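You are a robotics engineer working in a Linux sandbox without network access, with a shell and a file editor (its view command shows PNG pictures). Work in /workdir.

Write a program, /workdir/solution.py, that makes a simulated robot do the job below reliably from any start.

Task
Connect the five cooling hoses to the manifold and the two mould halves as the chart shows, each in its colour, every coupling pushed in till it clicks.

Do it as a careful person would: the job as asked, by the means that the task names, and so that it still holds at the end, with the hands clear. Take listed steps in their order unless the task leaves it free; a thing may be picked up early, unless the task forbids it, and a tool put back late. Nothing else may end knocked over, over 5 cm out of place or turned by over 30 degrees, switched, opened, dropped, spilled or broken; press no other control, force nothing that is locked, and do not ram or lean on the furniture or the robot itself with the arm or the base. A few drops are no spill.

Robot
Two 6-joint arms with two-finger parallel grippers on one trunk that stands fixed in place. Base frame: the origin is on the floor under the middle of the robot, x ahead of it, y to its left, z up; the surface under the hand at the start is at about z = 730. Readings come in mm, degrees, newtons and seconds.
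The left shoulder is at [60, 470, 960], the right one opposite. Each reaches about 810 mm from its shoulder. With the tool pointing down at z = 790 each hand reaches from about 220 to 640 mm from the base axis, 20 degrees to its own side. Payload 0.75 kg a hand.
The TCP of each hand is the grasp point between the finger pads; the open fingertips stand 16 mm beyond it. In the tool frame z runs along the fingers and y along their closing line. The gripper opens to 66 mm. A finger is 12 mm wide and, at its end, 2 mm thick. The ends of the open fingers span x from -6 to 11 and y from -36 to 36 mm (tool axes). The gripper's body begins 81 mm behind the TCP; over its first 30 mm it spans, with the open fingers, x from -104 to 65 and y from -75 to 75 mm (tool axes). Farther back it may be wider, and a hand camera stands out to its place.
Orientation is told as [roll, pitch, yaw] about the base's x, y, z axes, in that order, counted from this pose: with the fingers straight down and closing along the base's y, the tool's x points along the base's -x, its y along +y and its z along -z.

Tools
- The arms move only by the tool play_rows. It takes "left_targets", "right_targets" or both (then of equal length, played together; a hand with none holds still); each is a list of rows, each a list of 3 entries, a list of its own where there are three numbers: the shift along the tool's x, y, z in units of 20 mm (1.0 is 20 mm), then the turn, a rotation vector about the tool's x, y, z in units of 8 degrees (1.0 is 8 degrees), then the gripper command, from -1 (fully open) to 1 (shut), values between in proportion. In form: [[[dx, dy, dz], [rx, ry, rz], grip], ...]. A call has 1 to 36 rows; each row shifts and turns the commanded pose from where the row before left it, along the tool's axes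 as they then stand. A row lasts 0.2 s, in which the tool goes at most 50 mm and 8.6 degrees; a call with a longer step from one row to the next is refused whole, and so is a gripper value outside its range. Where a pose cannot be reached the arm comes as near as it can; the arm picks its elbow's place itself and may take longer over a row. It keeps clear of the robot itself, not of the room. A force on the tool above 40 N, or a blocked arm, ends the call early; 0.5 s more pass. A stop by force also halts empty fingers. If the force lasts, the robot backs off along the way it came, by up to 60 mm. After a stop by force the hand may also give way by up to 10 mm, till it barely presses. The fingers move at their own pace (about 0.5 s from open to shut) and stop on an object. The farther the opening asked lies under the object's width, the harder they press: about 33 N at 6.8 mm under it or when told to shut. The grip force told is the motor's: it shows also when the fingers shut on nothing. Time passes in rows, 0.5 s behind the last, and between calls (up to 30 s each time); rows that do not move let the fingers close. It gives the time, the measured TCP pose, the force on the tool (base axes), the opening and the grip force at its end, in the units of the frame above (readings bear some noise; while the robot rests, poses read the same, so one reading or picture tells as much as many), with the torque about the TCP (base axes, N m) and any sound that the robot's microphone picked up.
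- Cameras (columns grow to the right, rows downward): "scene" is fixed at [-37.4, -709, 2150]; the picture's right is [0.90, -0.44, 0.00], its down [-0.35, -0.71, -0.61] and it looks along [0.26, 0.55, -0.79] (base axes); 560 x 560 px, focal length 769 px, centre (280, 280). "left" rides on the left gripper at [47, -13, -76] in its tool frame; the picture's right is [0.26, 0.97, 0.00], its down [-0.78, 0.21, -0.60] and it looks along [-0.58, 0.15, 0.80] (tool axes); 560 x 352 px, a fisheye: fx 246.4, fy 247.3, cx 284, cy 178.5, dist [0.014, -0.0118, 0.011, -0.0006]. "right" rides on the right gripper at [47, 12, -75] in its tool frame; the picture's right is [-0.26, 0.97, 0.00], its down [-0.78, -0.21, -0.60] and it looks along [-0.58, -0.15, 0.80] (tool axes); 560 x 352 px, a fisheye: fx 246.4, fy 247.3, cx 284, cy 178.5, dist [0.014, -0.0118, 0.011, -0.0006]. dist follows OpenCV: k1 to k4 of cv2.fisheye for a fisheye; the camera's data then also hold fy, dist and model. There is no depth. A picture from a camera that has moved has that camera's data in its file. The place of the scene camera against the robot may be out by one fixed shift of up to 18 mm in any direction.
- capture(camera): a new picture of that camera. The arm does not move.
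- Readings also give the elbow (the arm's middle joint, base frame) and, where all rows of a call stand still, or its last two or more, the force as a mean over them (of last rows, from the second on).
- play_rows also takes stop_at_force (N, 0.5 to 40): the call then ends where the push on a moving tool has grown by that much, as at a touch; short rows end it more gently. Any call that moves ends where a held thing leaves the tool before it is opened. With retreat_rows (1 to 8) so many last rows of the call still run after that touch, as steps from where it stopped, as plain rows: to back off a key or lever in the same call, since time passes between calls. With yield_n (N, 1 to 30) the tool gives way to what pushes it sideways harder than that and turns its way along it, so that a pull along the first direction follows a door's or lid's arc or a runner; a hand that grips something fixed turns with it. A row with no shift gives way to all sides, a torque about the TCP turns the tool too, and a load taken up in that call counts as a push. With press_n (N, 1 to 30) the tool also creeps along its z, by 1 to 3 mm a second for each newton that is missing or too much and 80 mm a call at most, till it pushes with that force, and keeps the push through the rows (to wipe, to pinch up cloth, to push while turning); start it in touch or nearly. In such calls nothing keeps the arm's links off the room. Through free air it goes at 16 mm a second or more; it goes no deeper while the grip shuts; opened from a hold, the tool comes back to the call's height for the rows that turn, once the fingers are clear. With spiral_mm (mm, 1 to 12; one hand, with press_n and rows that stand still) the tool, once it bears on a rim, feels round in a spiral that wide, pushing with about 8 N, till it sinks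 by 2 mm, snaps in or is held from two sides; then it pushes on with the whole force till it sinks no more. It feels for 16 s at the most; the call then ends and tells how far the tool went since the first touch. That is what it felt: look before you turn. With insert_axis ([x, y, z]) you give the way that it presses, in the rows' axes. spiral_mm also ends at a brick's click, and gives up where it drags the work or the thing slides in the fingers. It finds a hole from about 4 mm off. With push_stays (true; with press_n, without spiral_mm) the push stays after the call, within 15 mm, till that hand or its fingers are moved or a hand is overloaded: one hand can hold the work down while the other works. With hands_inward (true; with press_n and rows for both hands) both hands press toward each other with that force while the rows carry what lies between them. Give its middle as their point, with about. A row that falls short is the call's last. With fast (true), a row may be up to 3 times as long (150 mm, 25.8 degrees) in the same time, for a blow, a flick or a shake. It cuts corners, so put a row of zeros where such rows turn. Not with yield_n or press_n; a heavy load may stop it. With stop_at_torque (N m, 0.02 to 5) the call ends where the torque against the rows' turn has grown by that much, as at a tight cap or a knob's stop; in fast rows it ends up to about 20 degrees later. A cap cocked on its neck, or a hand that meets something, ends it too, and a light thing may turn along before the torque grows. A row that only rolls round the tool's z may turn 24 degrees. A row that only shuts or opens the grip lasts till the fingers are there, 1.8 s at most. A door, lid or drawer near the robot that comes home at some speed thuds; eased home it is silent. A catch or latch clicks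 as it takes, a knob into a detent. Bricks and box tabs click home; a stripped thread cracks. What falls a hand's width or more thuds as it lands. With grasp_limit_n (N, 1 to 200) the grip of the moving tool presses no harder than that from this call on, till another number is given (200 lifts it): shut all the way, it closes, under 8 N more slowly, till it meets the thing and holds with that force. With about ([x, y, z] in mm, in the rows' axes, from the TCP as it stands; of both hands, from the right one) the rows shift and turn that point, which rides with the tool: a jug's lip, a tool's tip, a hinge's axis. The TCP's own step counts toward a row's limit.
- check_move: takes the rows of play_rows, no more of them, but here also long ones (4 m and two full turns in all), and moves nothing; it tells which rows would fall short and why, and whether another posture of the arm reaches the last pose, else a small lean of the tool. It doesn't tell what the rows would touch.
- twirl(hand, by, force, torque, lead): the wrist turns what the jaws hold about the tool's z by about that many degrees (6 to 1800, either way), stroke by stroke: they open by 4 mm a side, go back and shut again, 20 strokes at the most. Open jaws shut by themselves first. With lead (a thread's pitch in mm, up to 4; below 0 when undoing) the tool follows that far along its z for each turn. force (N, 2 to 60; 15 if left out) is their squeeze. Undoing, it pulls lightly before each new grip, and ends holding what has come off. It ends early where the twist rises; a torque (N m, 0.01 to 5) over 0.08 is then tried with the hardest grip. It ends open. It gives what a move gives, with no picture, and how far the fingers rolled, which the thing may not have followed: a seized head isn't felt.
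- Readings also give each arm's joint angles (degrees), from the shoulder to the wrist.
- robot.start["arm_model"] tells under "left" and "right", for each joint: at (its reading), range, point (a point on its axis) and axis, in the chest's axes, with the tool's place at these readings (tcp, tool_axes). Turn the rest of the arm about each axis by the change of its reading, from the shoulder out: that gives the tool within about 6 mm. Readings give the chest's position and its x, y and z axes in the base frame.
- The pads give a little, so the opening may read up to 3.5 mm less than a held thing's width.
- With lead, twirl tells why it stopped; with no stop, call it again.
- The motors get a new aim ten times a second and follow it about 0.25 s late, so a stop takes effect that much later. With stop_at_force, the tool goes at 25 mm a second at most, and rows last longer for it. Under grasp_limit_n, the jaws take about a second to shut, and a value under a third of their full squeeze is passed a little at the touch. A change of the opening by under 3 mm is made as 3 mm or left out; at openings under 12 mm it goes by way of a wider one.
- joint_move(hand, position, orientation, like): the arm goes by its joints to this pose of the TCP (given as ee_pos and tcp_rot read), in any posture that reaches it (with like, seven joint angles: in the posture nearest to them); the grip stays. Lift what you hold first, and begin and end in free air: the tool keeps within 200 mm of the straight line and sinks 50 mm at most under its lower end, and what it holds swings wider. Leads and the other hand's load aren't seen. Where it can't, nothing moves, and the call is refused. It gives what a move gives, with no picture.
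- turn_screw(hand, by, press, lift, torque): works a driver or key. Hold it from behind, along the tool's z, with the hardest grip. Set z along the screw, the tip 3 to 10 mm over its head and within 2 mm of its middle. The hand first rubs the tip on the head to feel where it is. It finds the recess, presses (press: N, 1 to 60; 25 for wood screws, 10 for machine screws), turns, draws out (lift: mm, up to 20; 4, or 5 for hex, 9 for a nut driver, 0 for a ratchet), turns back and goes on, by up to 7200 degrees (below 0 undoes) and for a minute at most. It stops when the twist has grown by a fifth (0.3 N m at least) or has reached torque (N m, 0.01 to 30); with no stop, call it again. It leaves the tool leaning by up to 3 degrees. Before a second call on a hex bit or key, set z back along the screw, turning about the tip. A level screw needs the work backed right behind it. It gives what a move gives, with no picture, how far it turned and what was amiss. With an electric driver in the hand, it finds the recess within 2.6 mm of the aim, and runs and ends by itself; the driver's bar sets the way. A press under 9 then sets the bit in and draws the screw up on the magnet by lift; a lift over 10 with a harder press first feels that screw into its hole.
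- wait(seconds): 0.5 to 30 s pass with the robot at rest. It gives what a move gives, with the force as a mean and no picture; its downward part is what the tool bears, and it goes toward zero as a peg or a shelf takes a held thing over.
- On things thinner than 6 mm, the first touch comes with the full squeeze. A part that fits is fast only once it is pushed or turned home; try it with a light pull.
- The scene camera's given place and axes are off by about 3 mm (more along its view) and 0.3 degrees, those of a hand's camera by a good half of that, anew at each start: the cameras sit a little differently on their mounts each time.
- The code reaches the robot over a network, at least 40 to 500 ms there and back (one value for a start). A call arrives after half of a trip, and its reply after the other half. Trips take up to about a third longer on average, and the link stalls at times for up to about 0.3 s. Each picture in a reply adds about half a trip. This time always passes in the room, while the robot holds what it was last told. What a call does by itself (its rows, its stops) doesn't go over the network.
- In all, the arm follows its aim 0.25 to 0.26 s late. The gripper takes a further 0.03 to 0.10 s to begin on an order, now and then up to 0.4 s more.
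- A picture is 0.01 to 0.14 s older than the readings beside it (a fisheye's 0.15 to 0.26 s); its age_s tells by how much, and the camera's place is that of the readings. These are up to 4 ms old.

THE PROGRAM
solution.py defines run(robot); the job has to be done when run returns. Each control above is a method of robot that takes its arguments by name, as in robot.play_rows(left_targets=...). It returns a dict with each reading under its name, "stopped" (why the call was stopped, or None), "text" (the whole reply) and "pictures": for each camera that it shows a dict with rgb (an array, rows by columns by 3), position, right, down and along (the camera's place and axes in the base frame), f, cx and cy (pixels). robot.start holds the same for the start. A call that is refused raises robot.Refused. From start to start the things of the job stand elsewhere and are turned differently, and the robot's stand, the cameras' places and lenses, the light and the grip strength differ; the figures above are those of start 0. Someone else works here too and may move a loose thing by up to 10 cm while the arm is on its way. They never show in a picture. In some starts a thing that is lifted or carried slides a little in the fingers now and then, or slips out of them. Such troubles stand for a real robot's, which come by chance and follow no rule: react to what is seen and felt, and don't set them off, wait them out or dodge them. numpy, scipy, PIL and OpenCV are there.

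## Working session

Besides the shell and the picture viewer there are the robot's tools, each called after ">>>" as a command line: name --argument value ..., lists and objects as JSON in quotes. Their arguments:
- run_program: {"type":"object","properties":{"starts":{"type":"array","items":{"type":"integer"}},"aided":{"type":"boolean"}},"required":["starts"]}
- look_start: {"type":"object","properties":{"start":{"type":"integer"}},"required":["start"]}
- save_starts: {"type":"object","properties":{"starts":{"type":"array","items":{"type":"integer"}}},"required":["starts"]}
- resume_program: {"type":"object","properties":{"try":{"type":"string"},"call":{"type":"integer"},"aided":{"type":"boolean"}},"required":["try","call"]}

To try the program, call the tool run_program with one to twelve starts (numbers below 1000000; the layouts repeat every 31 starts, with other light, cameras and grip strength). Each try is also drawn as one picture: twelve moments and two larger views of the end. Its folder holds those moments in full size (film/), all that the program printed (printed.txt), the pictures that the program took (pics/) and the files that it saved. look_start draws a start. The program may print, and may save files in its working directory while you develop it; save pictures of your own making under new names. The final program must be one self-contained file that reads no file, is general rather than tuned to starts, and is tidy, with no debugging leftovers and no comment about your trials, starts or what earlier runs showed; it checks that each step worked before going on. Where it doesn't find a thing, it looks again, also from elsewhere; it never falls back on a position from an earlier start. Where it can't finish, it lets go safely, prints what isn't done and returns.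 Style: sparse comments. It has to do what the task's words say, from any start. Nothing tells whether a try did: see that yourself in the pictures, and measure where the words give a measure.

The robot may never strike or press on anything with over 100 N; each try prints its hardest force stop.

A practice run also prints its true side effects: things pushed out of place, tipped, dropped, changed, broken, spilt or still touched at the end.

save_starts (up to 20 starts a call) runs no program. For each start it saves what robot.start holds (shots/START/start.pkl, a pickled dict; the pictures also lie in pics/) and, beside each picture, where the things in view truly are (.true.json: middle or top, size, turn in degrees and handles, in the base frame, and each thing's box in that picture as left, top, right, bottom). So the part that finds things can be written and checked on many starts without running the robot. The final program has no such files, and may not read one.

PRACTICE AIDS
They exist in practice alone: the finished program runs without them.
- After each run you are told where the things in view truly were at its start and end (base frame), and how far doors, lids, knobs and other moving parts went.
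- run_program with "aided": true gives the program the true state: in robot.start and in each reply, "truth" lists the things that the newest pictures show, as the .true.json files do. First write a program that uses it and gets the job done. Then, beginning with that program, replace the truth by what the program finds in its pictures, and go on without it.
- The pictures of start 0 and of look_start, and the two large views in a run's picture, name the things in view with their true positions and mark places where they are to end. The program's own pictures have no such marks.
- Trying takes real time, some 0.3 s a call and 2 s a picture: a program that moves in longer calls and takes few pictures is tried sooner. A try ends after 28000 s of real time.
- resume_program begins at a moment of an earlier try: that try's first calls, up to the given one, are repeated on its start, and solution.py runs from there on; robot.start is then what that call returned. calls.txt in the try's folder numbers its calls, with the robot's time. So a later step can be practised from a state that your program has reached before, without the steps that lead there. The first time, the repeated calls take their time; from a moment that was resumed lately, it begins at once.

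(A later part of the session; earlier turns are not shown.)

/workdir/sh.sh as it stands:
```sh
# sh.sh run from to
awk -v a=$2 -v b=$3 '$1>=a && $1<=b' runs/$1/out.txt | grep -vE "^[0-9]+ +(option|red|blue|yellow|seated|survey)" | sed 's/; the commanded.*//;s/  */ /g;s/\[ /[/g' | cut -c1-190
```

View /workdir/v/a.png

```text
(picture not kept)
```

```bash
cd /workdir && sh sh.sh 028_start46 308 378 | grep -v -E "down|seated" | cut -c1-170;  sh sh.sh 028_start46 420 468 | grep -v -E "down|seated"| cut -c1-170; echo; sh sh.sh 028_start47 550 656 | cut -c1-170; echo; sh sh.sh 028_start41 668 778 | cut -c1-170
```

```text
308 PLUG red 3 left [-86.1 -343.5 8.6 -78.6 30.8 0. ] 30.0 cpu 94
311 hover [-86.1 -349. 8.4] [-0.8 -1.4 -0.3] -78 4 m 1.06 TRUE [-0.5 -2.8 0.3] tilt 94
313 hover [-86.4 -349.4 8.2] [-0.3 -0.4 -0.2] -78 4 m 1.05 TRUE [-0.2 -2.5 0.3] tilt 94
323 shut 14.3 [4.6 -3.2 0.3 0.1 0.7 0.9] [0.5 0.6 2. ]
324 carry 0 [-1.8 -0.7 -4.3] [5.4 -4.9 -4.3] 14.3
325 carry 1 [-1.6 2.4 -3.4] [0.2 0.6 -5.4] 14.3
326 carry 2 [1. 0.2 2.4] [-2.8 4. -0.3] 14.3
327 carry 3 [0.9 -1.4 3.4] [-2.7 4. 1.3] 14.3
329 held [-1.5 -0.9 15.1] from [-3.6 -0. 16. ] ang [0.4 20.5] 26 m 0.71 ['3'] now [-46.9 -4.1 -7.5] TRUE [-0.9 -2.9 0.1] tilt 90
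331 rings ['3'] [-24.9 -2.3 -3.5]
334 near [-3.8 -0.7 0.3]
335 touch [2.6 0.6 -0.1] [-5.7 5.7 0.8]
336 push 6 [6.6 -0.1 1.1] [-9.1 2.4 0.9]
337 push 10 [10.4 0.1 0.7] [-13.3 2.9 0.2]
338 push 14 [10.7 0. -0.1] [-23.1 8.7 3.2]
339 push 17 [11.2 0.2 -0.6] [-26.4 10.4 3.5]
340 push 20 [12.2 0.1 -0.7] [-24.5 5.2 0.8]
341 push 23 [13.8 0.3 -1.1] [-28.6 8. 1.9]
347 ferrule 5.6 [-0.1 0.3 0.8 0.3 -0.1 -0. ]
348 push 12 [-1.4 1.8 0.5] [-17.3 6.1 1.6]
349 push 17 [-0.7 1.5 -0.9] [-24.6 8.8 2.1]
350 push 21 [-0.3 0.7 -1. ] [-26. 6.6 2.2]
351 push 25 [-0.3 -0.3 -0.5] [-28.1 2.9 0.7]
352 push 28 [-0.1 0.1 -0.6] [-26.3 0.1 0.4]
358 ferrule 8.7 [-0.6 -0.1 0.4 -0.4 0. 0.3]
359 push 12 [1.9 0.1 0.4] [-21.8 8.1 11.7]
360 push 17 [2.9 0.2 -0.5] [-22.7 4. 10. ]
361 push 21 [5.2 0.5 -1.5] [-24.9 4.8 6.7]
362 push 25 [8.2 0.7 -2.2] [-29.6 6.3 3.8]
363 ** stopped in row 5 (left hand): the force on the tool passed its limit at 40 N (the readings are from after the stop)
363 push 28 [8.3 -0. -2. ] [1.4 -2.3 3.3]
369 ferrule 5.6 [-1.3 0.3 -0. -0.1 -0.2 0.2]
370 push 12 [-4.9 0.7 -0.5] [-10.4 -0.6 -0.9]
371 push 17 [-2.3 -0.3 1.6] [-18. 2.1 -0.4]
372 ** None snap
372 push 21 [1.9 -0.4 1.8] [-20.7 2.3 1. ]
421 rings ['B'] [-25.9 -4. 0.1]
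424 near [-3.8 -0.7 -0.5]
425 touch [0.8 -0.6 0.9] [-6.7 1.9 1.1]
426 push 6 [4.1 -0.7 2.2] [-13. 3.6 3.3]
427 push 10 [7.3 -0.5 2. ] [-13.8 1. 2. ]
428 push 14 [8.7 0.5 -1.6] [-17.2 2.3 0.5]
429 push 17 [9.5 0.4 -0.8] [-22.9 1.4 2.1]
430 push 20 [10. 0.5 -1.1] [-24.5 2.5 -0.6]
431 push 23 [10.6 0.5 -0.5] [-22.2 1.2 -0.3]
438 ferrule 5.3 [0.9 -0.3 0.9 -0. 0.1 0.2]
439 push 12 [-1.2 0.7 -0.7] [-20.2 2.6 3.7]
440 push 17 [-0.9 1.5 -0.9] [-24.5 2.8 4.5]
441 push 21 [-0.7 1.5 -1.1] [-28.5 4.3 6.7]
442 push 25 [-0.8 1.7 -0.8] [-31.2 4.3 3. ]
443 ** stopped in row 5 (left hand): the force on the tool passed its limit at 40 N (the readings are from after the stop)
443 push 28 [-1.2 1.3 -1. ] [-0.4 -0.2 2.8]
448 ferrule 8.8 [-0. 0.2 -0.4 -0.1 0. -0.3]
449 push 12 [3. 1. -0.4] [-21.1 4.1 6.1]
450 push 17 [3.2 1.1 -0.8] [-29.5 4.4 6.5]
451 push 21 [3.5 1. -0.7] [-32.3 7. 4.1]
452 push 25 [6.8 0.9 0.5] [-25.4 2. 3.1]
453 ** stopped in row 5 (left hand): the force on the tool passed its limit at 40 N (the readings are from after the stop)
453 push 28 [8.8 0.4 0.7] [-0.8 -0.2 4.4]
460 ferrule 5.6 [1.2 -0.4 0.6 -0.4 0.3 -0. ]
461 push 12 [-2.4 1.5 1.9] [-15.2 0.2 1.6]
462 push 17 [-0.2 0.7 -0.4] [-21.7 2. 0.7]
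463 ** None snap
463 push 21 [3.7 1. 0.9] [-19.9 0.1 2.3]

554 seats 1 [-12.9 0. -0. ] 1.06 A [-12.8 0.5 -0.1] 1.05 B [-13. -0.4 0. ] 1.06
557 seats 1 [-12.7 0.7 -0.1] 1.05 2 [-13. 0.3 -0.1] 1.05 3 [-13.1 -0.3 0. ] 1.06 4 [-13.6 0.6 0. ] 1.06
560 seats C [-13.6 1.6 -0.1] 1.05 D [-14. 1.6 0.1] 1.06 E [-16.9 -0.5 -0.1] 1.05 F [-14.1 0.8 0.1] 1.05
560 RESEAT E [-16.9 -456.5 45.9] cpu 141
563 reseat E [-13.6 0.3 0. ] 1.060269310584379 TRUE [-0.7 -4. -0.4] tilt 91
568 ferrule 5.5 [0.1 0.2 -1. 0.3 0.4 -0. ]
569 push 12 [-1.8 -0.1 0.2] [-12.7 -3.8 -0.5]
570 push 17 [-1.1 1.5 0. ] [-19.4 -4.4 0.8]
571 push 21 [-0.9 2. 0.2] [-22.6 -6.5 0.7]
572 push 25 [-0.8 1.8 0. ] [-22.8 -2.8 0.8]
573 push 28 [-0.9 1. 0.5] [-27.4 -6.4 -2.1]
578 ferrule 8.9 [0.5 0.3 0.3 -0.3 -0. -0. ]
579 push 12 [3.1 2.6 0.8] [-22.5 -12.5 8.2]
580 push 17 [3.1 3.2 0.5] [-22.2 -5.9 7.4]
581 push 21 [4.6 3.1 0.2] [-22. -3.9 5.6]
582 push 25 [5.7 2.1 0.5] [-28.1 -4.8 3.9]
583 ** stopped in row 4 (right hand): the arm was blocked
583 push 28 [6.6 2. 0.3] [-1.7 -2. 1.1]
588 ferrule 5.5 [-0.6 0.3 -0.2 -0. 0.2 -0.3]
589 push 12 [-5.7 -0.9 0.7] [-8. 2.3 -2.6]
590 push 17 [-4.9 -0.2 1.5] [-18.6 -4.8 -0.7]
591 push 21 [-3.6 0.7 0.9] [-21.5 -6.1 0.3]
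592 push 25 [-3. 1.5 0.6] [-23.6 -3.5 -0.2]
593 push 28 [-3.1 2.5 -0.4] [-21.5 -0.1 -2.3]
599 seats 1 [-12.7 0.1 0. ] 1.05 A [-12.6 0.7 -0.1] 1.05 B [-12.7 -0.3 -0. ] 1.06
602 seats 1 [-12.4 0.9 -0.1] 1.05 2 [-12.7 0.6 -0. ] 1.05 3 [-12.8 -0.2 0. ] 1.06 4 [-13.3 1. 0. ] 1.06
605 seats C [-13.2 1.7 -0.1] 1.05 D [-13.5 1.9 0.1] 1.06 E [-15.9 0.2 -0.2] 1.05 F [-13.8 1. 0.1] 1.05
605 RESEAT E [-15.9 -455.8 45.8] cpu 142
608 reseat E [-13. 0.7 -0. ] 1.0601987518219682 TRUE [-1.3 -3.4 -1.3] tilt 92
614 ferrule 5.5 [0.5 0.2 -0.7 0. 0.3 -0. ]
615 push 12 [-2. 0. 0.5] [-14.4 -3.8 -0.2]
616 push 17 [-1.6 1.1 0.4] [-22.8 -9.9 0.9]
617 push 21 [-1.5 1.6 0.2] [-27.8 -11.7 2.4]
618 push 25 [-1.6 1.7 0.1] [-18.1 1.8 0.6]
619 push 28 [-1.9 0.2 0.6] [-25.1 -5. -0.1]
626 ferrule 9.1 [0.4 -0.7 -0.5 -0.3 -0.3 -0.1]
627 push 12 [2.7 2.2 0.2] [-23.9 -12.7 7.8]
628 push 17 [4.4 3.4 -0.9] [-28.4 -16.3 7.1]
629 push 21 [5.6 2.8 -0.8] [-19.5 -1. 2.5]
630 push 25 [6.4 1.9 -0.1] [-25.4 -4.4 1.5]
631 ** stopped in row 5 (right hand): the arm was blocked
631 push 28 [6.4 1.4 0.2] [-4. -2.8 0.8]
638 ferrule 5.5 [-0.1 -0.3 0.7 -0.1 -0.1 0.2]
639 push 12 [-4.9 -1. 0.2] [-12.7 -4.1 -0.6]
640 push 17 [-3.9 0.1 1. ] [-15.5 -2.2 -1.9]
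641 push 21 [-3.5 0.9 0.7] [-22.6 -6. -1.1]
642 push 25 [-2.6 0.4 0.3] [-22.4 -1.7 -1.3]
643 push 28 [-2.5 0.9 0.1] [-27. -4.6 -1.5]
649 seats 1 [-12.6 -0.1 0. ] 1.05 A [-12.5 0.5 -0.1] 1.05 B [-12.6 -0.5 -0. ] 1.06
652 seats 1 [-12.5 0.6 -0.1] 1.05 2 [-12.8 0.4 -0. ] 1.05 3 [-12.9 -0.4 0. ] 1.06 4 [-13.3 0.7 0. ] 1.06
655 seats C [-13.3 1.6 -0. ] 1.05 D [-13.7 1.7 0.1] 1.06 E [-16. 0.1 -0.2] 1.05 F [-13.9 1. 0.1] 1.05
656 END True ['1', '2', '3', '4', 'A', 'B', 'C', 'D', 'E', 'F']

670 seats 1 [-12.8 -1.1 -0. ] 1.05 A [-12.1 -0.3 -0.1] 1.05 B [-12.3 -1.4 -0. ] 1.05
673 seats 1 [-12.2 -1.3 -0.1] 1.05 2 [-12.1 -1. -0.1] 1.05 3 [-12.2 -2.2 0. ] 1.06 4 [-12.7 -1. 0. ] 1.05
676 seats C [-12.7 0.2 -0.1] 1.06 D [-12.8 0.7 0.1] 1.06 E [-15.8 -1.5 -0.2] 1.05 F [-13.3 0. 0. ] 1.05
676 RESEAT E [-15.8 -457.5 45.8] cpu 211
679 reseat E [-13.8 -1.1 -0. ] 1.0604532521401286 TRUE [1.7 -5. -2. ] tilt 91
686 ferrule 5.5 [-0.3 -0.5 -1.1 -0.4 -0.6 -0.1]
687 push 12 [-2.1 0.5 0.6] [-15.1 -3.4 -0.5]
688 push 17 [-1.3 1.4 1.4] [-20.5 -3.2 0.5]
689 push 21 [-1.1 2.3 -0.1] [-24.7 -3.9 -0.9]
690 push 25 [-0.8 1.2 -0.7] [-24.3 -1.6 -1.4]
691 push 28 [-0.7 1. -0.5] [-28.1 -1.7 -1.1]
697 ferrule 8.6 [0.5 -0. 0.3 -0.2 0.1 -0.2]
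698 push 12 [3.2 1.9 1.1] [-24.5 -9.8 9.2]
699 push 17 [3.3 2.1 0.7] [-25.5 -9.2 9.2]
700 push 21 [3.6 2.3 0.5] [-24.3 -5.1 6.7]
701 push 25 [4.7 1.8 0.4] [-29.3 -7.4 6.1]
702 push 28 [6.5 1.7 0.1] [-29.8 -4.7 5.2]
709 ferrule 5.7 [2.2 0.3 2. 0.1 0.4 0.2]
710 push 12 [-2.3 -0.4 1.4] [-16.7 -5.9 2. ]
711 push 17 [-1.4 1.7 0.7] [-17.6 -2.9 3.4]
712 push 21 [-1.6 1.1 0.2] [-23.7 -5.9 3. ]
713 push 25 [-1.4 1.4 -0. ] [-25.2 -3.4 2.2]
714 push 28 [-1.3 0.8 -0. ] [-32.7 -7.5 2. ]
720 seats 1 [-12.4 -0.8 -0. ] 1.05 A [-11.8 -0.1 -0.1] 1.05 B [-12.2 -1.2 -0.1] 1.05
723 seats 1 [-12.2 -0.2 -0.1] 1.05 2 [-12.2 0.2 -0.1] 1.05 3 [-12.5 -0.9 0. ] 1.06 4 [-12.9 0.3 0. ] 1.06
726 seats C [-12.8 0.1 -0. ] 1.06 D [-13.1 0.9 0.1] 1.06 E [-16. -0.9 -0.2] 1.05 F [-13.6 -0. 0. ] 1.05
726 RESEAT E [-16. -456.9 45.8] cpu 212
729 reseat E [-13.6 -0.4 -0. ] 1.0603783482214568 TRUE [1.5 -4.7 -2. ] tilt 91
736 ferrule 5.5 [0.7 -0.8 -0.4 -0.1 -0.2 0.2]
737 push 12 [-1.8 -0.2 1. ] [-13.6 -4.7 0.2]
738 push 17 [-1.2 1.1 0.8] [-22.9 -7.6 -0.2]
739 push 21 [-1. 1.3 0.5] [-24.1 -5.8 2.1]
740 push 25 [-0.7 1.5 -0.1] [-27.5 -5.5 -0.4]
741 push 28 [-0.6 1.2 -0.5] [-24.8 -1.4 0.8]
748 ferrule 8.6 [-0.5 -0.9 -1.5 -0.2 -0.1 0.1]
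749 push 12 [1.7 1.3 -0.3] [-16.6 -6.6 4.6]
750 push 17 [1.7 1.5 -0.3] [-20. -4.4 3.4]
751 push 21 [2.1 1.3 0. ] [-23.9 -6.4 4.7]
752 push 25 [2.3 1.1 0.1] [-23.9 -2.5 3.4]
753 push 28 [3. 0.7 1. ] [-26.6 -2.6 3.6]
760 ferrule 5.7 [0.5 -0.9 1.5 -0.4 -0.1 0.2]
761 push 12 [-4.1 0.4 -0.4] [-17.3 -6.7 0.4]
762 push 17 [-3. 1. -0.2] [-22.1 -6.8 0.6]
763 push 21 [-1.8 0.6 -0.5] [-27.5 -8.3 1.6]
764 push 25 [-1.4 0.9 -1. ] [-33.3 -9.8 2.8]
765 push 28 [-1.5 1. -0.9] [-34. -8.4 1.7]
771 seats 1 [-12.6 -0.7 -0. ] 1.05 A [-12.1 -0. -0.1] 1.05 B [-12.3 -1.1 -0. ] 1.05
774 seats 1 [-12.1 -0.3 -0.1] 1.05 2 [-12.1 -0.1 -0.1] 1.05 3 [-12.4 -1.1 0. ] 1.06 4 [-12.7 -0. 0. ] 1.06
777 seats C [-13.5 -0. -0. ] 1.06 D [-13.5 1. 0.1] 1.06 E [-16.1 -0.7 -0.1] 1.05 F [-14. 0.3 0. ] 1.05
778 END True ['1', '2', '3', '4', 'A', 'B', 'C', 'D', 'E', 'F']
```

```bash
cd /workdir && wc -l src/*.py && cat src/h_job.py
```

```text
  196 src/a_geo.py
  119 src/b_view.py
  127 src/c_cal.py
  153 src/d_arm.py
  287 src/e_see.py
  302 src/f_plan.py
  277 src/g_act.py
  199 src/h_job.py
   63 src/y_log.py
   34 src/z_e1.py
   23 src/z_e2.py
   31 src/z_e3.py
   36 src/z_e4.py
   26 src/z_e5.py
   12 src/z_h.py
   16 src/z_r2.py
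    6 src/z_run.py
   15 src/z_t1.py
   25 src/z_t2.py
 1947 total


# ---------------------------------------------------------------- the job

class Job:
    ROUNDS = 45

    def __init__(self, robot):
        self.rig = Rig(robot)
        self.plugged = self.rig.plugged
        self.hoses, self.failures = [], []
        self.survey = None
        self.vain_rounds = 0
        self.reseated, self.doubtful = [], []

    def all_plugged(self):
        return len(self.plugged) == len(SOCKETS)

    def find_mould(self):
        """Looks for the manifold's rings from several places, then shows the sockets to both hands."""
        rig = self.rig
        left, right = rig.arms
        for x, y, pitch in ((350, 220, 5), (300, 100, 5), (400, 320, 5), (280, 200, 25), (420, 120, 20), (300, 380, 20), (400, 20, 10)):
            rig.swing({left: np.array([x, y, 210, 0, pitch, 0.]), right: np.array([330, -300, 210, 0, 5, 0.])})
            rig.look(left)
            if rig.calibration.found:
                self.tour(SURVEY_STOPS[::-1])
                return

    def tour(self, stops):
        views = []
        for arm in self.rig.arms:
            arm.grip = -1.
        for stop in stops:
            self.rig.swing(dict(zip(self.rig.arms, stop)))
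            views += [self.rig.look(arm) for arm in self.rig.arms]
        return views

    def look_round(self):
        """Surveys the table, from other places after rounds that brought nothing."""
        aside = (0, 0, 35, -35)[self.vain_rounds % 4]
        self.survey = Survey(self.tour(SURVEY_STOPS + aside * np.array([0, 1, 0, -.25, 0, 0])))
        self.hoses = [hose for colour in COLOURS for hose in self.survey.hoses(colour, self.plugged, self.hoses)]
        show(self)

    def sockets_for(self, hose):
        """The sockets for a hose's first and second end."""
        links = [sockets for colour, *sockets in CHART if colour == hose.colour]
        if hose.sockets():
            return next(link for a, b in links for link in ([a, b], [b, a]) if link[0] == hose.ends[0].socket)
        links = [sockets for sockets in links if not self.plugged & set(sockets)]
        mates = [other for other in self.hoses if other.colour == hose.colour and other is not hose and not other.sockets()]
        sockets = links[-any(other.line[:, 1].mean() > hose.line[:, 1].mean() for other in mates)]
        return sockets if hose.line[0, 1] > hose.line[-1, 1] else sockets[::-1]

    def sequel_cost(self, hose, which, socket, other_grasp):
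        """How badly a hose will lie once one end is plugged: pushed into a bow, or with its other end under a loop."""
        line = hose.line if which else hose.line[::-1]
        length, pushed = HOSE_LENGTH[hose.colour], hose.surplus(which, socket)
        if pushed > 80 and self.vain_rounds < 5:
            return np.inf
        drawn = int(np.clip((norm(line[0] - SOCKETS[socket]) + 25 - length) / Survey.STRIDE, 0, len(line) - 5))
        if drawn < 2 or pushed > 0:
            return 8 * ramp(pushed, -30, 100) + 4 * (other_grasp is None)
        axis = unit(line[drawn] - line[drawn + 2])
        end = line[drawn] + np.outer([0, 20, 40], axis)
        loops = hose_balls([other for other in self.hoses if other.sockets()])
        return 4 * ramp(np.min(norm(loops[:, None, :2] - end[:, :2]), initial=99), 30, 12)

    def try_plugging(self, hoses):
        """Plugs the end that is easiest to take, draws its hose out and leaves the fewest ends covered."""
        options = []
        for hose in hoses:
            sockets = self.sockets_for(hose)
            if hose.sockets() and not hose.sure:
                continue
            grasps = {n: plan_plugging(self.rig.arms, self.hoses, hose, end, sockets[n], self.failures)
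                      for n, end in enumerate(hose.ends) if not end.socket}
            loop = finished_loop(hose.colour, sockets)
            covered = sum(ramp(norm(loop - end.centre[:2]).min(), 40, 20) for other in self.hoses if other is not hose for end in other.loose_ends())
            cost = 2.5 * covered + 3 * (not hose.sure) + 6 * (len(hose.ends) < 2) - hose.line[:, 0].mean() / 40
            sequels = {n: 0 if hose.sockets() else self.sequel_cost(hose, n, sockets[n], grasps.get(1 - n)) for n in grasps}
            pr('  option', hose.colour, [(sockets[n], g and (g.arm.side, round(float(g.cost), 1)), round(float(sequels[n]), 1)) for n, g in grasps.items()], 'covers %.1f cost %.1f' % (covered, cost))
            options += [(cost + .4 * grasp.cost + sequels[n], grasp, sockets[n]) for n, grasp in grasps.items() if grasp and sequels[n] < np.inf]
        if options:
            _, grasp, socket = min(options, key=lambda option: option[0])
            pr('PLUG', grasp.colour, socket, grasp.arm.side, grasp.pose(), grasp.opening, tag('plug' + socket))
            self.failures.append(grasp)
            Plugging(self.rig, pick(self.rig, grasp), socket).run()
            self.failures.pop()
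            self.reseated.clear()
            self.vain_rounds = 0
        return bool(options)

    def leading_end(self, hose):
        """Which end of a hose to move: one behind the sockets' face, else the one that pulls it to its sockets."""
        if len(hose.loose_ends()) < 2:
            return 1
        sockets = self.sockets_for(hose)
        return min((0, 1), key=lambda n: hose.surplus(n, sockets[n]) - 1000 * (hose.ends[n].centre[0] > 0))

    def is_hemmed_in(self, hose):
        loops = hose_balls([other for other in self.hoses if len(other.sockets()) == 2])
        return len(hose.ends) == 2 and np.any(norm(loops[:, :2] - hose.ends[self.leading_end(hose)].centre[:2]) < 30)

    def try_shifting(self, hoses):
        """Lays an end that is hidden, hemmed in or out of reach at a better place."""
        for hose in hoses:
            sockets, which = self.sockets_for(hose), self.leading_end(hose)
            if len(hose.loose_ends()) == 2:
                which ^= self.vain_rounds // 4 % 2
            plan = Shift(self.rig.arms, self.hoses, hose, which, sockets[which], self.failures).plan(self.survey)
            if plan:
                grasp, way = plan
                pr('SHIFT', hose.colour, which, grasp.arm.side, grasp.coupling is not None, grasp.pose(), grasp.opening, 'by', way[1], way[2][2], 'to', way[-1], tag('shift'))
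                self.failures.append(grasp)
                pick(self.rig, grasp)
                carry(self.rig, grasp.arm, way[:-1])
                lower(self.rig, grasp.arm)
                grasp.arm.laden = False
                return True
        return False

    def step(self):
        """Takes the hoses in this order: begun, behind the sockets' face, the short one, hemmed in by loops, the rest."""
        self.vain_rounds += 1
        unfinished = [hose for hose in self.hoses if len(hose.sockets()) < 2]
        begun = [hose for hose in unfinished if hose.sockets()]
        urgent = begun + [hose for hose in unfinished if hose.line[:, 0].max() > 5] if self.vain_rounds % 5 else []
        short = [hose for hose in unfinished if hose.colour == 'yellow' and self.vain_rounds < 4]
        hemmed_in = [hose for hose in unfinished if self.is_hemmed_in(hose) and self.vain_rounds < 3]
        for to_plug, to_shift in ((begun, urgent), (short, short), (hemmed_in, hemmed_in), (unfinished, unfinished)):
            if self.try_plugging(to_plug) or self.try_shifting(to_shift):
                return

    def look_at_seats(self):
        """The plugged couplings that stand farther out than their neighbours or are not seen, and the sockets of the latter."""
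        rig, proud, unseen = self.rig, {}, set(self.plugged)
        for side, sockets, pose in CHECK_STOPS:
            arm, sockets = rig.arms[SIDES.index(side)], self.plugged & set(sockets)
            if sockets:
                arm.grip = -1.
                rig.swing({arm: at_height(pose, TRAVEL_HEIGHT), rig.other(arm): PARKED[rig.other(arm).side]})
                rig.move(arm, pose, rest=2)
                view = rig.look(arm)
                fits = [SeatedFit([view], seated_in(socket)).solve([5, 4, .5], [5, 1]) for socket in sorted(sockets)]
                pr('seats', *['%s %s %.2f' % (f.socket, f.centre - SOCKETS[f.socket], f.match) for f in fits])
                fits = [fit for fit in fits if fit.match > .3]
                usual = np.median([fit.centre[0] for fit in fits] + [-SEATED])
                unseen -= {fit.socket for fit in fits}
                proud.update({fit.socket: fit for fit in fits if fit.centre[0] < usual - 1.6})
        return [*proud.values(), *map(seated_in, sorted(unseen))], unseen

    def check_seats(self):
        """Pushes doubtful couplings home again, twice at the most. Tells whether none was left to push."""
        self.doubtful, unseen = self.look_at_seats()
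        couplings = [coupling for coupling in self.doubtful if self.reseated.count(coupling.socket) < 2]
        for coupling in couplings:
            pr('RESEAT', coupling.socket, coupling.centre, tag('reseat'))
            self.reseated.append(coupling.socket)
            if not reseat(self.rig, coupling):
                self.plugged -= unseen & {coupling.socket}
            self.clear_hands()
        return not couplings

    def clear_hands(self):
        """Lays down what a hand still holds, and lifts both hands clear."""
        for arm in self.rig.arms:
            if arm.laden and arm.opening > 3:
                with suppress(Setback):
                    lower(self.rig, arm)
            for _ in range(3):
                if arm.laden or arm.pose()[2] < TRAVEL_HEIGHT - 25:
                    with suppress(Setback):
                        let_go(self.rig, arm)

    def work(self):
        """Works by rounds till all couplings are seen to be home, and tells whether they are."""
        troubled = False
        for _ in range(self.ROUNDS):
            try:
                if not self.rig.calibration.found:
                    self.find_mould()
                    continue
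                if troubled or self.vain_rounds % 4 == 3 or self.all_plugged():
                    troubled = False
                    if self.check_seats() and self.all_plugged():
                        self.rig.swing({arm: PARKED[arm.side] for arm in self.rig.arms})
                        return True
                if not self.all_plugged():
                    tag('survey')
                    self.look_round()
                    self.step()
            except Setback as setback:
                print('Setback:', setback)
                pr('SETBACK', setback)
                troubled = any(arm.pose()[2] < CARRY_HEIGHT + 20 and arm.grip > 0 for arm in self.rig.arms)
            self.clear_hands()
        return False
```

```bash
cd /workdir && cat src/g_act.py
```

```text
# ---------------------------------------------------------------- handling the hoses

def sighted(views, grasp):
    """The grasp, moved to where close pictures show the thing."""
    if grasp.coupling:
        guess = grasp.coupling
        if grasp.grounded and abs(rise_of(guess.axis)) < 8:
            guess = replace(guess, centre=np.r_[guess.centre[:2], SLEEVE_RADIUS], axis=heading(yaw_of(guess.axis)))
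        seen = CouplingFit(views, guess).solve([5, 5, 2 * len(views)], [8, 3 * len(views)])
        pr('hover', seen.centre, seen.centre - grasp.coupling.centre, '%.0f %.0f m %.2f' % (yaw_of(seen.axis), rise_of(seen.axis), seen.match), truth_near(seen.centre))
        if seen.match > .25 and seen.is_near(grasp.coupling, 14, 20):
            return grasp.moved_to(seen)
    else:
        offsets = np.outer(np.arange(-14, 14.1, .5), unit(cross(UP, grasp.axis)))
        strips = grasp.middle + offsets[:, None] + np.outer(np.arange(-12, 13, 3), grasp.axis)
        shown = sample(views[-1].maps, views[-1].project(strips))[..., COLOURS.index(grasp.colour)].mean(1)
        shown = ndi.gaussian_filter1d(shown, 5, mode='constant')
        best = np.argmax(shown - norm(offsets) / 60)
        pr('hover hose', offsets[best], '%.2f' % shown[best])
        if shown[best] > .45:
            return replace(grasp, middle=grasp.middle + offsets[best])
    raise Setback('it is not where it was')


def touch_down(rig, arm, pose, start, beyond):
    """Lowers the fingers by steps till they bear on something or are so far beyond the pose. Gives their height over it."""
    height = np.inf
    for distance in np.arange(start, -beyond - 10, -3.):
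        rig.move(arm, backed_off(pose, distance), free=False, pace=5)
        last, height = height, arm.pose()[2] - pose[2]
        pr('down', distance, arm.pose() - pose, arm.force)
        if height < -beyond:
            break
        if last - height < 1.2:
            rig.move(arm, arm.pose(), free=False)
            break
    return height


def pick(rig, grasp):
    """Looks at the thing from close by, lowers the fingers round it and shuts them. Gives the grasp as made."""
    arm, other = grasp.arm, rig.other(grasp.arm)
    above, hover, _ = grasp.way_in()
    arm.grip = 1 - grasp.opening / 33
    rig.swing({arm: above, other: PARKED[other.side]})
    side_views = []
    if grasp.coupling and not (grasp.grounded and abs(rise_of(grasp.axis)) < 8):
        across = unit(cross(UP, grasp.axis))
        rig.move(arm, moved(hover, 20 * UP - 40 * np.copysign(1, across[0]) * across), rest=2)
        side_views.append(rig.look(arm))
    rig.move(arm, hover, rest=2)
    for _ in range(2):
        grasp = sighted([*side_views, rig.look(arm)], grasp)
        rig.move(arm, backed_off(grasp.pose(), 24), rest=2)
    pose = grasp.pose()
    rig.settle(arm, backed_off(pose, 22))
    if touch_down(rig, arm, pose, 5, 5 if grasp.grounded else -1) > 4.5 + abs(grasp.roll) / 8:
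        raise Setback('the fingers came down on something')
    rig.jaws(arm, 0 if grasp.coupling else 3)
    pr('shut', arm.opening, arm.pose() - pose, arm.force)
    if not -3.6 < arm.opening - 2 * grasp.radius < 1:
        raise Setback('the fingers did not shut on it')
    arm.laden = True
    return grasp


def carry(rig, arm, way):
    """Follows the poses with a hose in the hand. Goes back along them if it is caught."""
    for n, pose in enumerate(way):
        with suppress(Setback):
            rig.move(arm, pose, pace=12, free=False)
        pr('carry', n, arm.pose()[:3] - pose[:3], arm.force, arm.opening)
        if norm(arm.pose()[:3] - pose[:3]) > 17:
            rig.move(arm, *way[max(n - 1, 0)::-1], pace=12, free=False)
            lower(rig, arm)
            rig.jaws(arm, 25)
            arm.laden = False
            raise Setback('the hose is caught')
        arm.learn_sag()


def lower(rig, arm):
    """Lowers a hand by steps, till the fingers are on the table or on what lies there."""
    pose = arm.pose()
    for height in (30, 22, 15, 9):
        rig.move(arm, at_height(pose, height), free=False, pace=8)
        if arm.pose()[2] > height + 4:
            return


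def let_go(rig, arm):
    """Opens the fingers and draws the hand up out of the hoses."""
    rig.jaws(arm, max(25, arm.opening))
    arm.laden = False
    clear = backed_off(arm.pose(), 45)
    rig.move(arm, clear, at_height(clear, max(clear[2], TRAVEL_HEIGHT)), pace=14)


def push(rig, arm, aim, force):
    """Pushes toward the socket while the hand circles about a pose, a little under it, so that the coupling does not jam."""
    aim = np.r_[arm.pose()[0] + 1, aim[1], aim[2] - .08 * force, aim[3:]]
    circle = [moved(aim, (turn / 4, .1 * force * np.sin(turn), .2 * force * np.cos(turn))) for turn in np.arange(1, 7) * np.pi / 3]
    with suppress(Setback):
        rig.move(arm, *circle, moved(aim, 2 * AHEAD), free=False, force=min(force, arm.hardest_push(arm.q)) * AHEAD)


def push_home(rig, arm, goal, forces):
    """Pushes ever harder till a click is heard or the fingers have slid to the goal, and steers them to stay in line with it."""
    aim = goal.copy()
    for force in forces:
        if rig.clicked or arm.pose()[0] > goal[0]:
            break
        aim[1:3] += .8 * (goal - arm.pose())[1:3]
        push(rig, arm, aim, force)
        pr('push', force, (arm.pose() - goal)[:3] + 15 * AHEAD, arm.force)
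    relax(rig, arm)


def relax(rig, arm):
    for _ in range(3):
        with suppress(Setback):
            return rig.move(arm, arm.pose(), free=False)


def push_from_behind(rig, arm, rear):
    """Takes the hose at a coupling's rear, where the fingers cannot slide, and pushes till it clicks. Tells whether it was there."""
    for back, higher in ((4, 0), (-2, -2.5), (7, 2.5)):
        if rig.clicked:
            break
        pose = backed_off(moved(rear, -back * AHEAD), -3)
        rig.jaws(arm, 23)
        rig.move(arm, pose, pace=6)
        rig.settle(arm, pose)
        rig.jaws(arm, 0)
        pr('ferrule', arm.opening, arm.pose() - pose)
        if arm.opening < 4:
            return False
        push_home(rig, arm, moved(pose, (15 + back, 0, higher)), (12, 17, 21, 25, 28))
    return True


def reseat(rig, coupling):
    """Pushes a coupling home that stands out of its socket. Tells whether it was there."""
    options = [(*plugging_pose(arm, coupling.socket, 20), arm) for arm in rig.arms]
    pose, _, arm = min(options, key=lambda option: option[1] + 100 * (option[2].spare_reach(option[0]) < 10))
    pose[0], pose[2] = coupling.centre[0] - HALF_COUPLING, pose[2] + MOUTH[2]
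    arm.grip, rig.clicked = 1 - 23 / 33, False
    rig.swing({arm: at_height(backed_off(pose, 55), TRAVEL_HEIGHT), rig.other(arm): PARKED[rig.other(arm).side]})
    rig.move(arm, backed_off(pose, 55), rest=2)
    seen = SeatedFit([rig.look(arm)], coupling).solve([4, 4, .5], [5, 1])
    pr('reseat', coupling.socket, seen.centre - SOCKETS[coupling.socket], seen.match, truth_near(seen.centre))
    if seen.match > .3:
        pose[:2] = seen.at(-HALF_COUPLING)[:2]
    rig.move(arm, backed_off(pose, 20))
    return push_from_behind(rig, arm, pose)


class Plugging:
    """Brings the coupling in a hand into a socket by sight and pushes it home."""
    NUDGES = ((0, 0), (0, 1), (0, 2.6), (0, -2.6), (2.6, 0), (-2.6, 0), (0, 0))
    LOOKOUTS = ((-24, 0, 0), (-28, 0, -5), (-20, 2, 3), (-32, -3, 2), (-18, 0, -6))

    def __init__(self, rig, grasp, socket):
        self.rig, self.arm, self.socket = rig, grasp.arm, socket
        self.mouth = SOCKETS[socket] + MOUTH
        self.way = way_to_socket(grasp, socket)
        p, R = tool_frame(grasp.pose() if grasp.grounded else np.r_[self.arm.pose()[:3], grasp.pose()[3:]])
        centre = (grasp.coupling.centre - p) @ R * [1, 0, 1]
        self.held = self.taken = replace(grasp.coupling, centre=centre, axis=grasp.coupling.axis @ R)
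        self.farther = self.arm.farther

    def held_tip(self):
        """The tip in the tool frame. One finger hides part of the coupling, which so seems to lie toward the other."""
        tip = self.held.at(HALF_COUPLING)
        return tip + self.farther * unit(tip - self.arm.camera) + .03 * self.arm.camera * LEFT

    def tip(self):
        p, R = tool_frame(self.arm.pose())
        return p + R @ self.held_tip() - self.mouth

    def pose_for(self, *tip):
        """The hand's pose with the coupling along the socket's axis and its tip so far from the mouth."""
        R = tool_frame(self.way[-1])[1]
        R = rot(cross(R @ self.held.axis, AHEAD)) @ R
        return pose_of(self.mouth + tip - R @ self.held_tip(), R)

    def look_from(self, tip):
        """A picture with the tip at about this place, where the near finger leaves the socket in sight."""
        tip = rot(AHEAD * np.radians(self.way[-1][5])) @ (tip + .3 * self.arm.camera * LEFT)
        self.rig.move(self.arm, self.pose_for(*tip), rest=2)
        if self.arm.opening < 11:
            raise Setback('the coupling slipped out')
        return self.rig.look(self.arm)

    def see_coupling(self):
        """Sees against the table how the coupling sits in the fingers."""
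        view = self.look_from((-46, 0, -10))
        p, R = view.tool
        seen = replace(self.taken, centre=p + R @ self.taken.centre, axis=R @ self.taken.axis)
        axes = np.c_[seen.axis, R[:, 1], cross(seen.axis, R[:, 1])]
        seen = CouplingFit([view], seen, blur=.6, between_fingers=True).solve([4, 1.5, .3], [1, 6], axes)
        self.held = replace(seen, centre=(seen.centre - p) @ R, axis=seen.axis @ R)
        pr('held', self.held.centre, 'from', self.taken.centre, 'ang', np.degrees(np.arcsin(self.held.axis[1:])), '%.0f' % np.degrees(np.arcsin(self.taken.axis[2])), 'm %.2f' % seen.match, view.sockets, 'now', self.tip(), truth_near(seen.centre))
        if seen.match < .3:
            raise Setback('the coupling is not seen in the fingers')
        if room_clearance(self.arm, self.pose_for(8, 0, 0), hand_points(15)) < 0 or self.arm.spare_reach(self.pose_for(8, 0, 0)) < 5:
            raise Setback('the coupling sits badly in the fingers')

    def see_socket(self):
        for n, tip in enumerate(self.LOOKOUTS):
            sockets = self.look_from(tip).sockets
            pr('rings', sockets, self.tip())
            if self.socket in sockets or sockets and n >= 2:
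                return
        raise Setback('the socket is not seen')

    def enter(self, across):
        """Tells whether the tip found the socket's mouth, and then pushes on till it clicks or the fingers slide."""
        rig, arm = self.rig, self.arm
        for depth in (-14, -8, -3.5):
            rig.move(arm, self.pose_for(depth, *across))
        pr('near', self.tip())
        rig.move(arm, self.pose_for(2, *across), free=False, pace=2)
        pr('touch', self.tip(), arm.force)
        aim, depths = self.pose_for(LATCH_DEPTH + 1, *across), []
        for force in (6, 10, 13):
            push(rig, arm, aim, force)
            pr('push', force, self.tip(), arm.force)
            aim[1:3] = arm.pose()[1:3]
            depths.append(self.tip()[0])
            gain = depths[-1] - depths[0]
            if rig.clicked or force > 6 and (depths[-1] > 6.5 or gain > 2):
                push_home(rig, arm, aim, (14, 17, 20, 23))
                return True
            if force > 6 and depths[-1] < 2.5 and gain < 1:
                break
        relax(rig, arm)
        return False

    def find_mouth(self):
        for across in self.NUDGES:
            self.see_coupling()
            self.see_socket()
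            if self.enter(np.array(across)):
                self.arm.farther += .5 * np.clip(self.farther - self.arm.farther, -3, 3)
                return
            # The tip met the face, which tells how far from the camera it truly is.
            self.farther -= 1.15 * np.clip(self.tip()[0] - .5, -4, 4)
            pr('missed', self.farther)
            self.rig.move(self.arm, self.pose_for(-12, 0, 0), pace=4)
        raise Setback('the coupling does not go in')

    def put_back(self):
        """Lays the coupling down as it lay, but beyond its socket, so that the hose is not pushed toward the table's edge."""
        pose, place = self.arm.pose(), self.way[1].copy()
        side = np.sign(place[3])
        place[1] = side * max(side * place[1], side * pose[1] + 70)
        self.rig.move(self.arm, moved(pose, -20 * AHEAD), self.way[-2], place, pace=10, free=False)

    def run(self):
        rig, arm = self.rig, self.arm
        carry(rig, arm, self.way[:-1])
        rig.clicked = False
        try:
            self.find_mouth()
        except Setback:
            if not rig.clicked:
                self.put_back()
                raise
        rig.plugged.add(self.socket)
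        arm.laden = False
        rear = self.mouth + (min(self.tip()[0], 7) - 2 * HALF_COUPLING) * AHEAD
        push_from_behind(rig, arm, np.r_[rear, self.pose_for(0, 0, 0)[3:]])
        if not rig.clicked:
            raise Setback('the coupling did not click')
```

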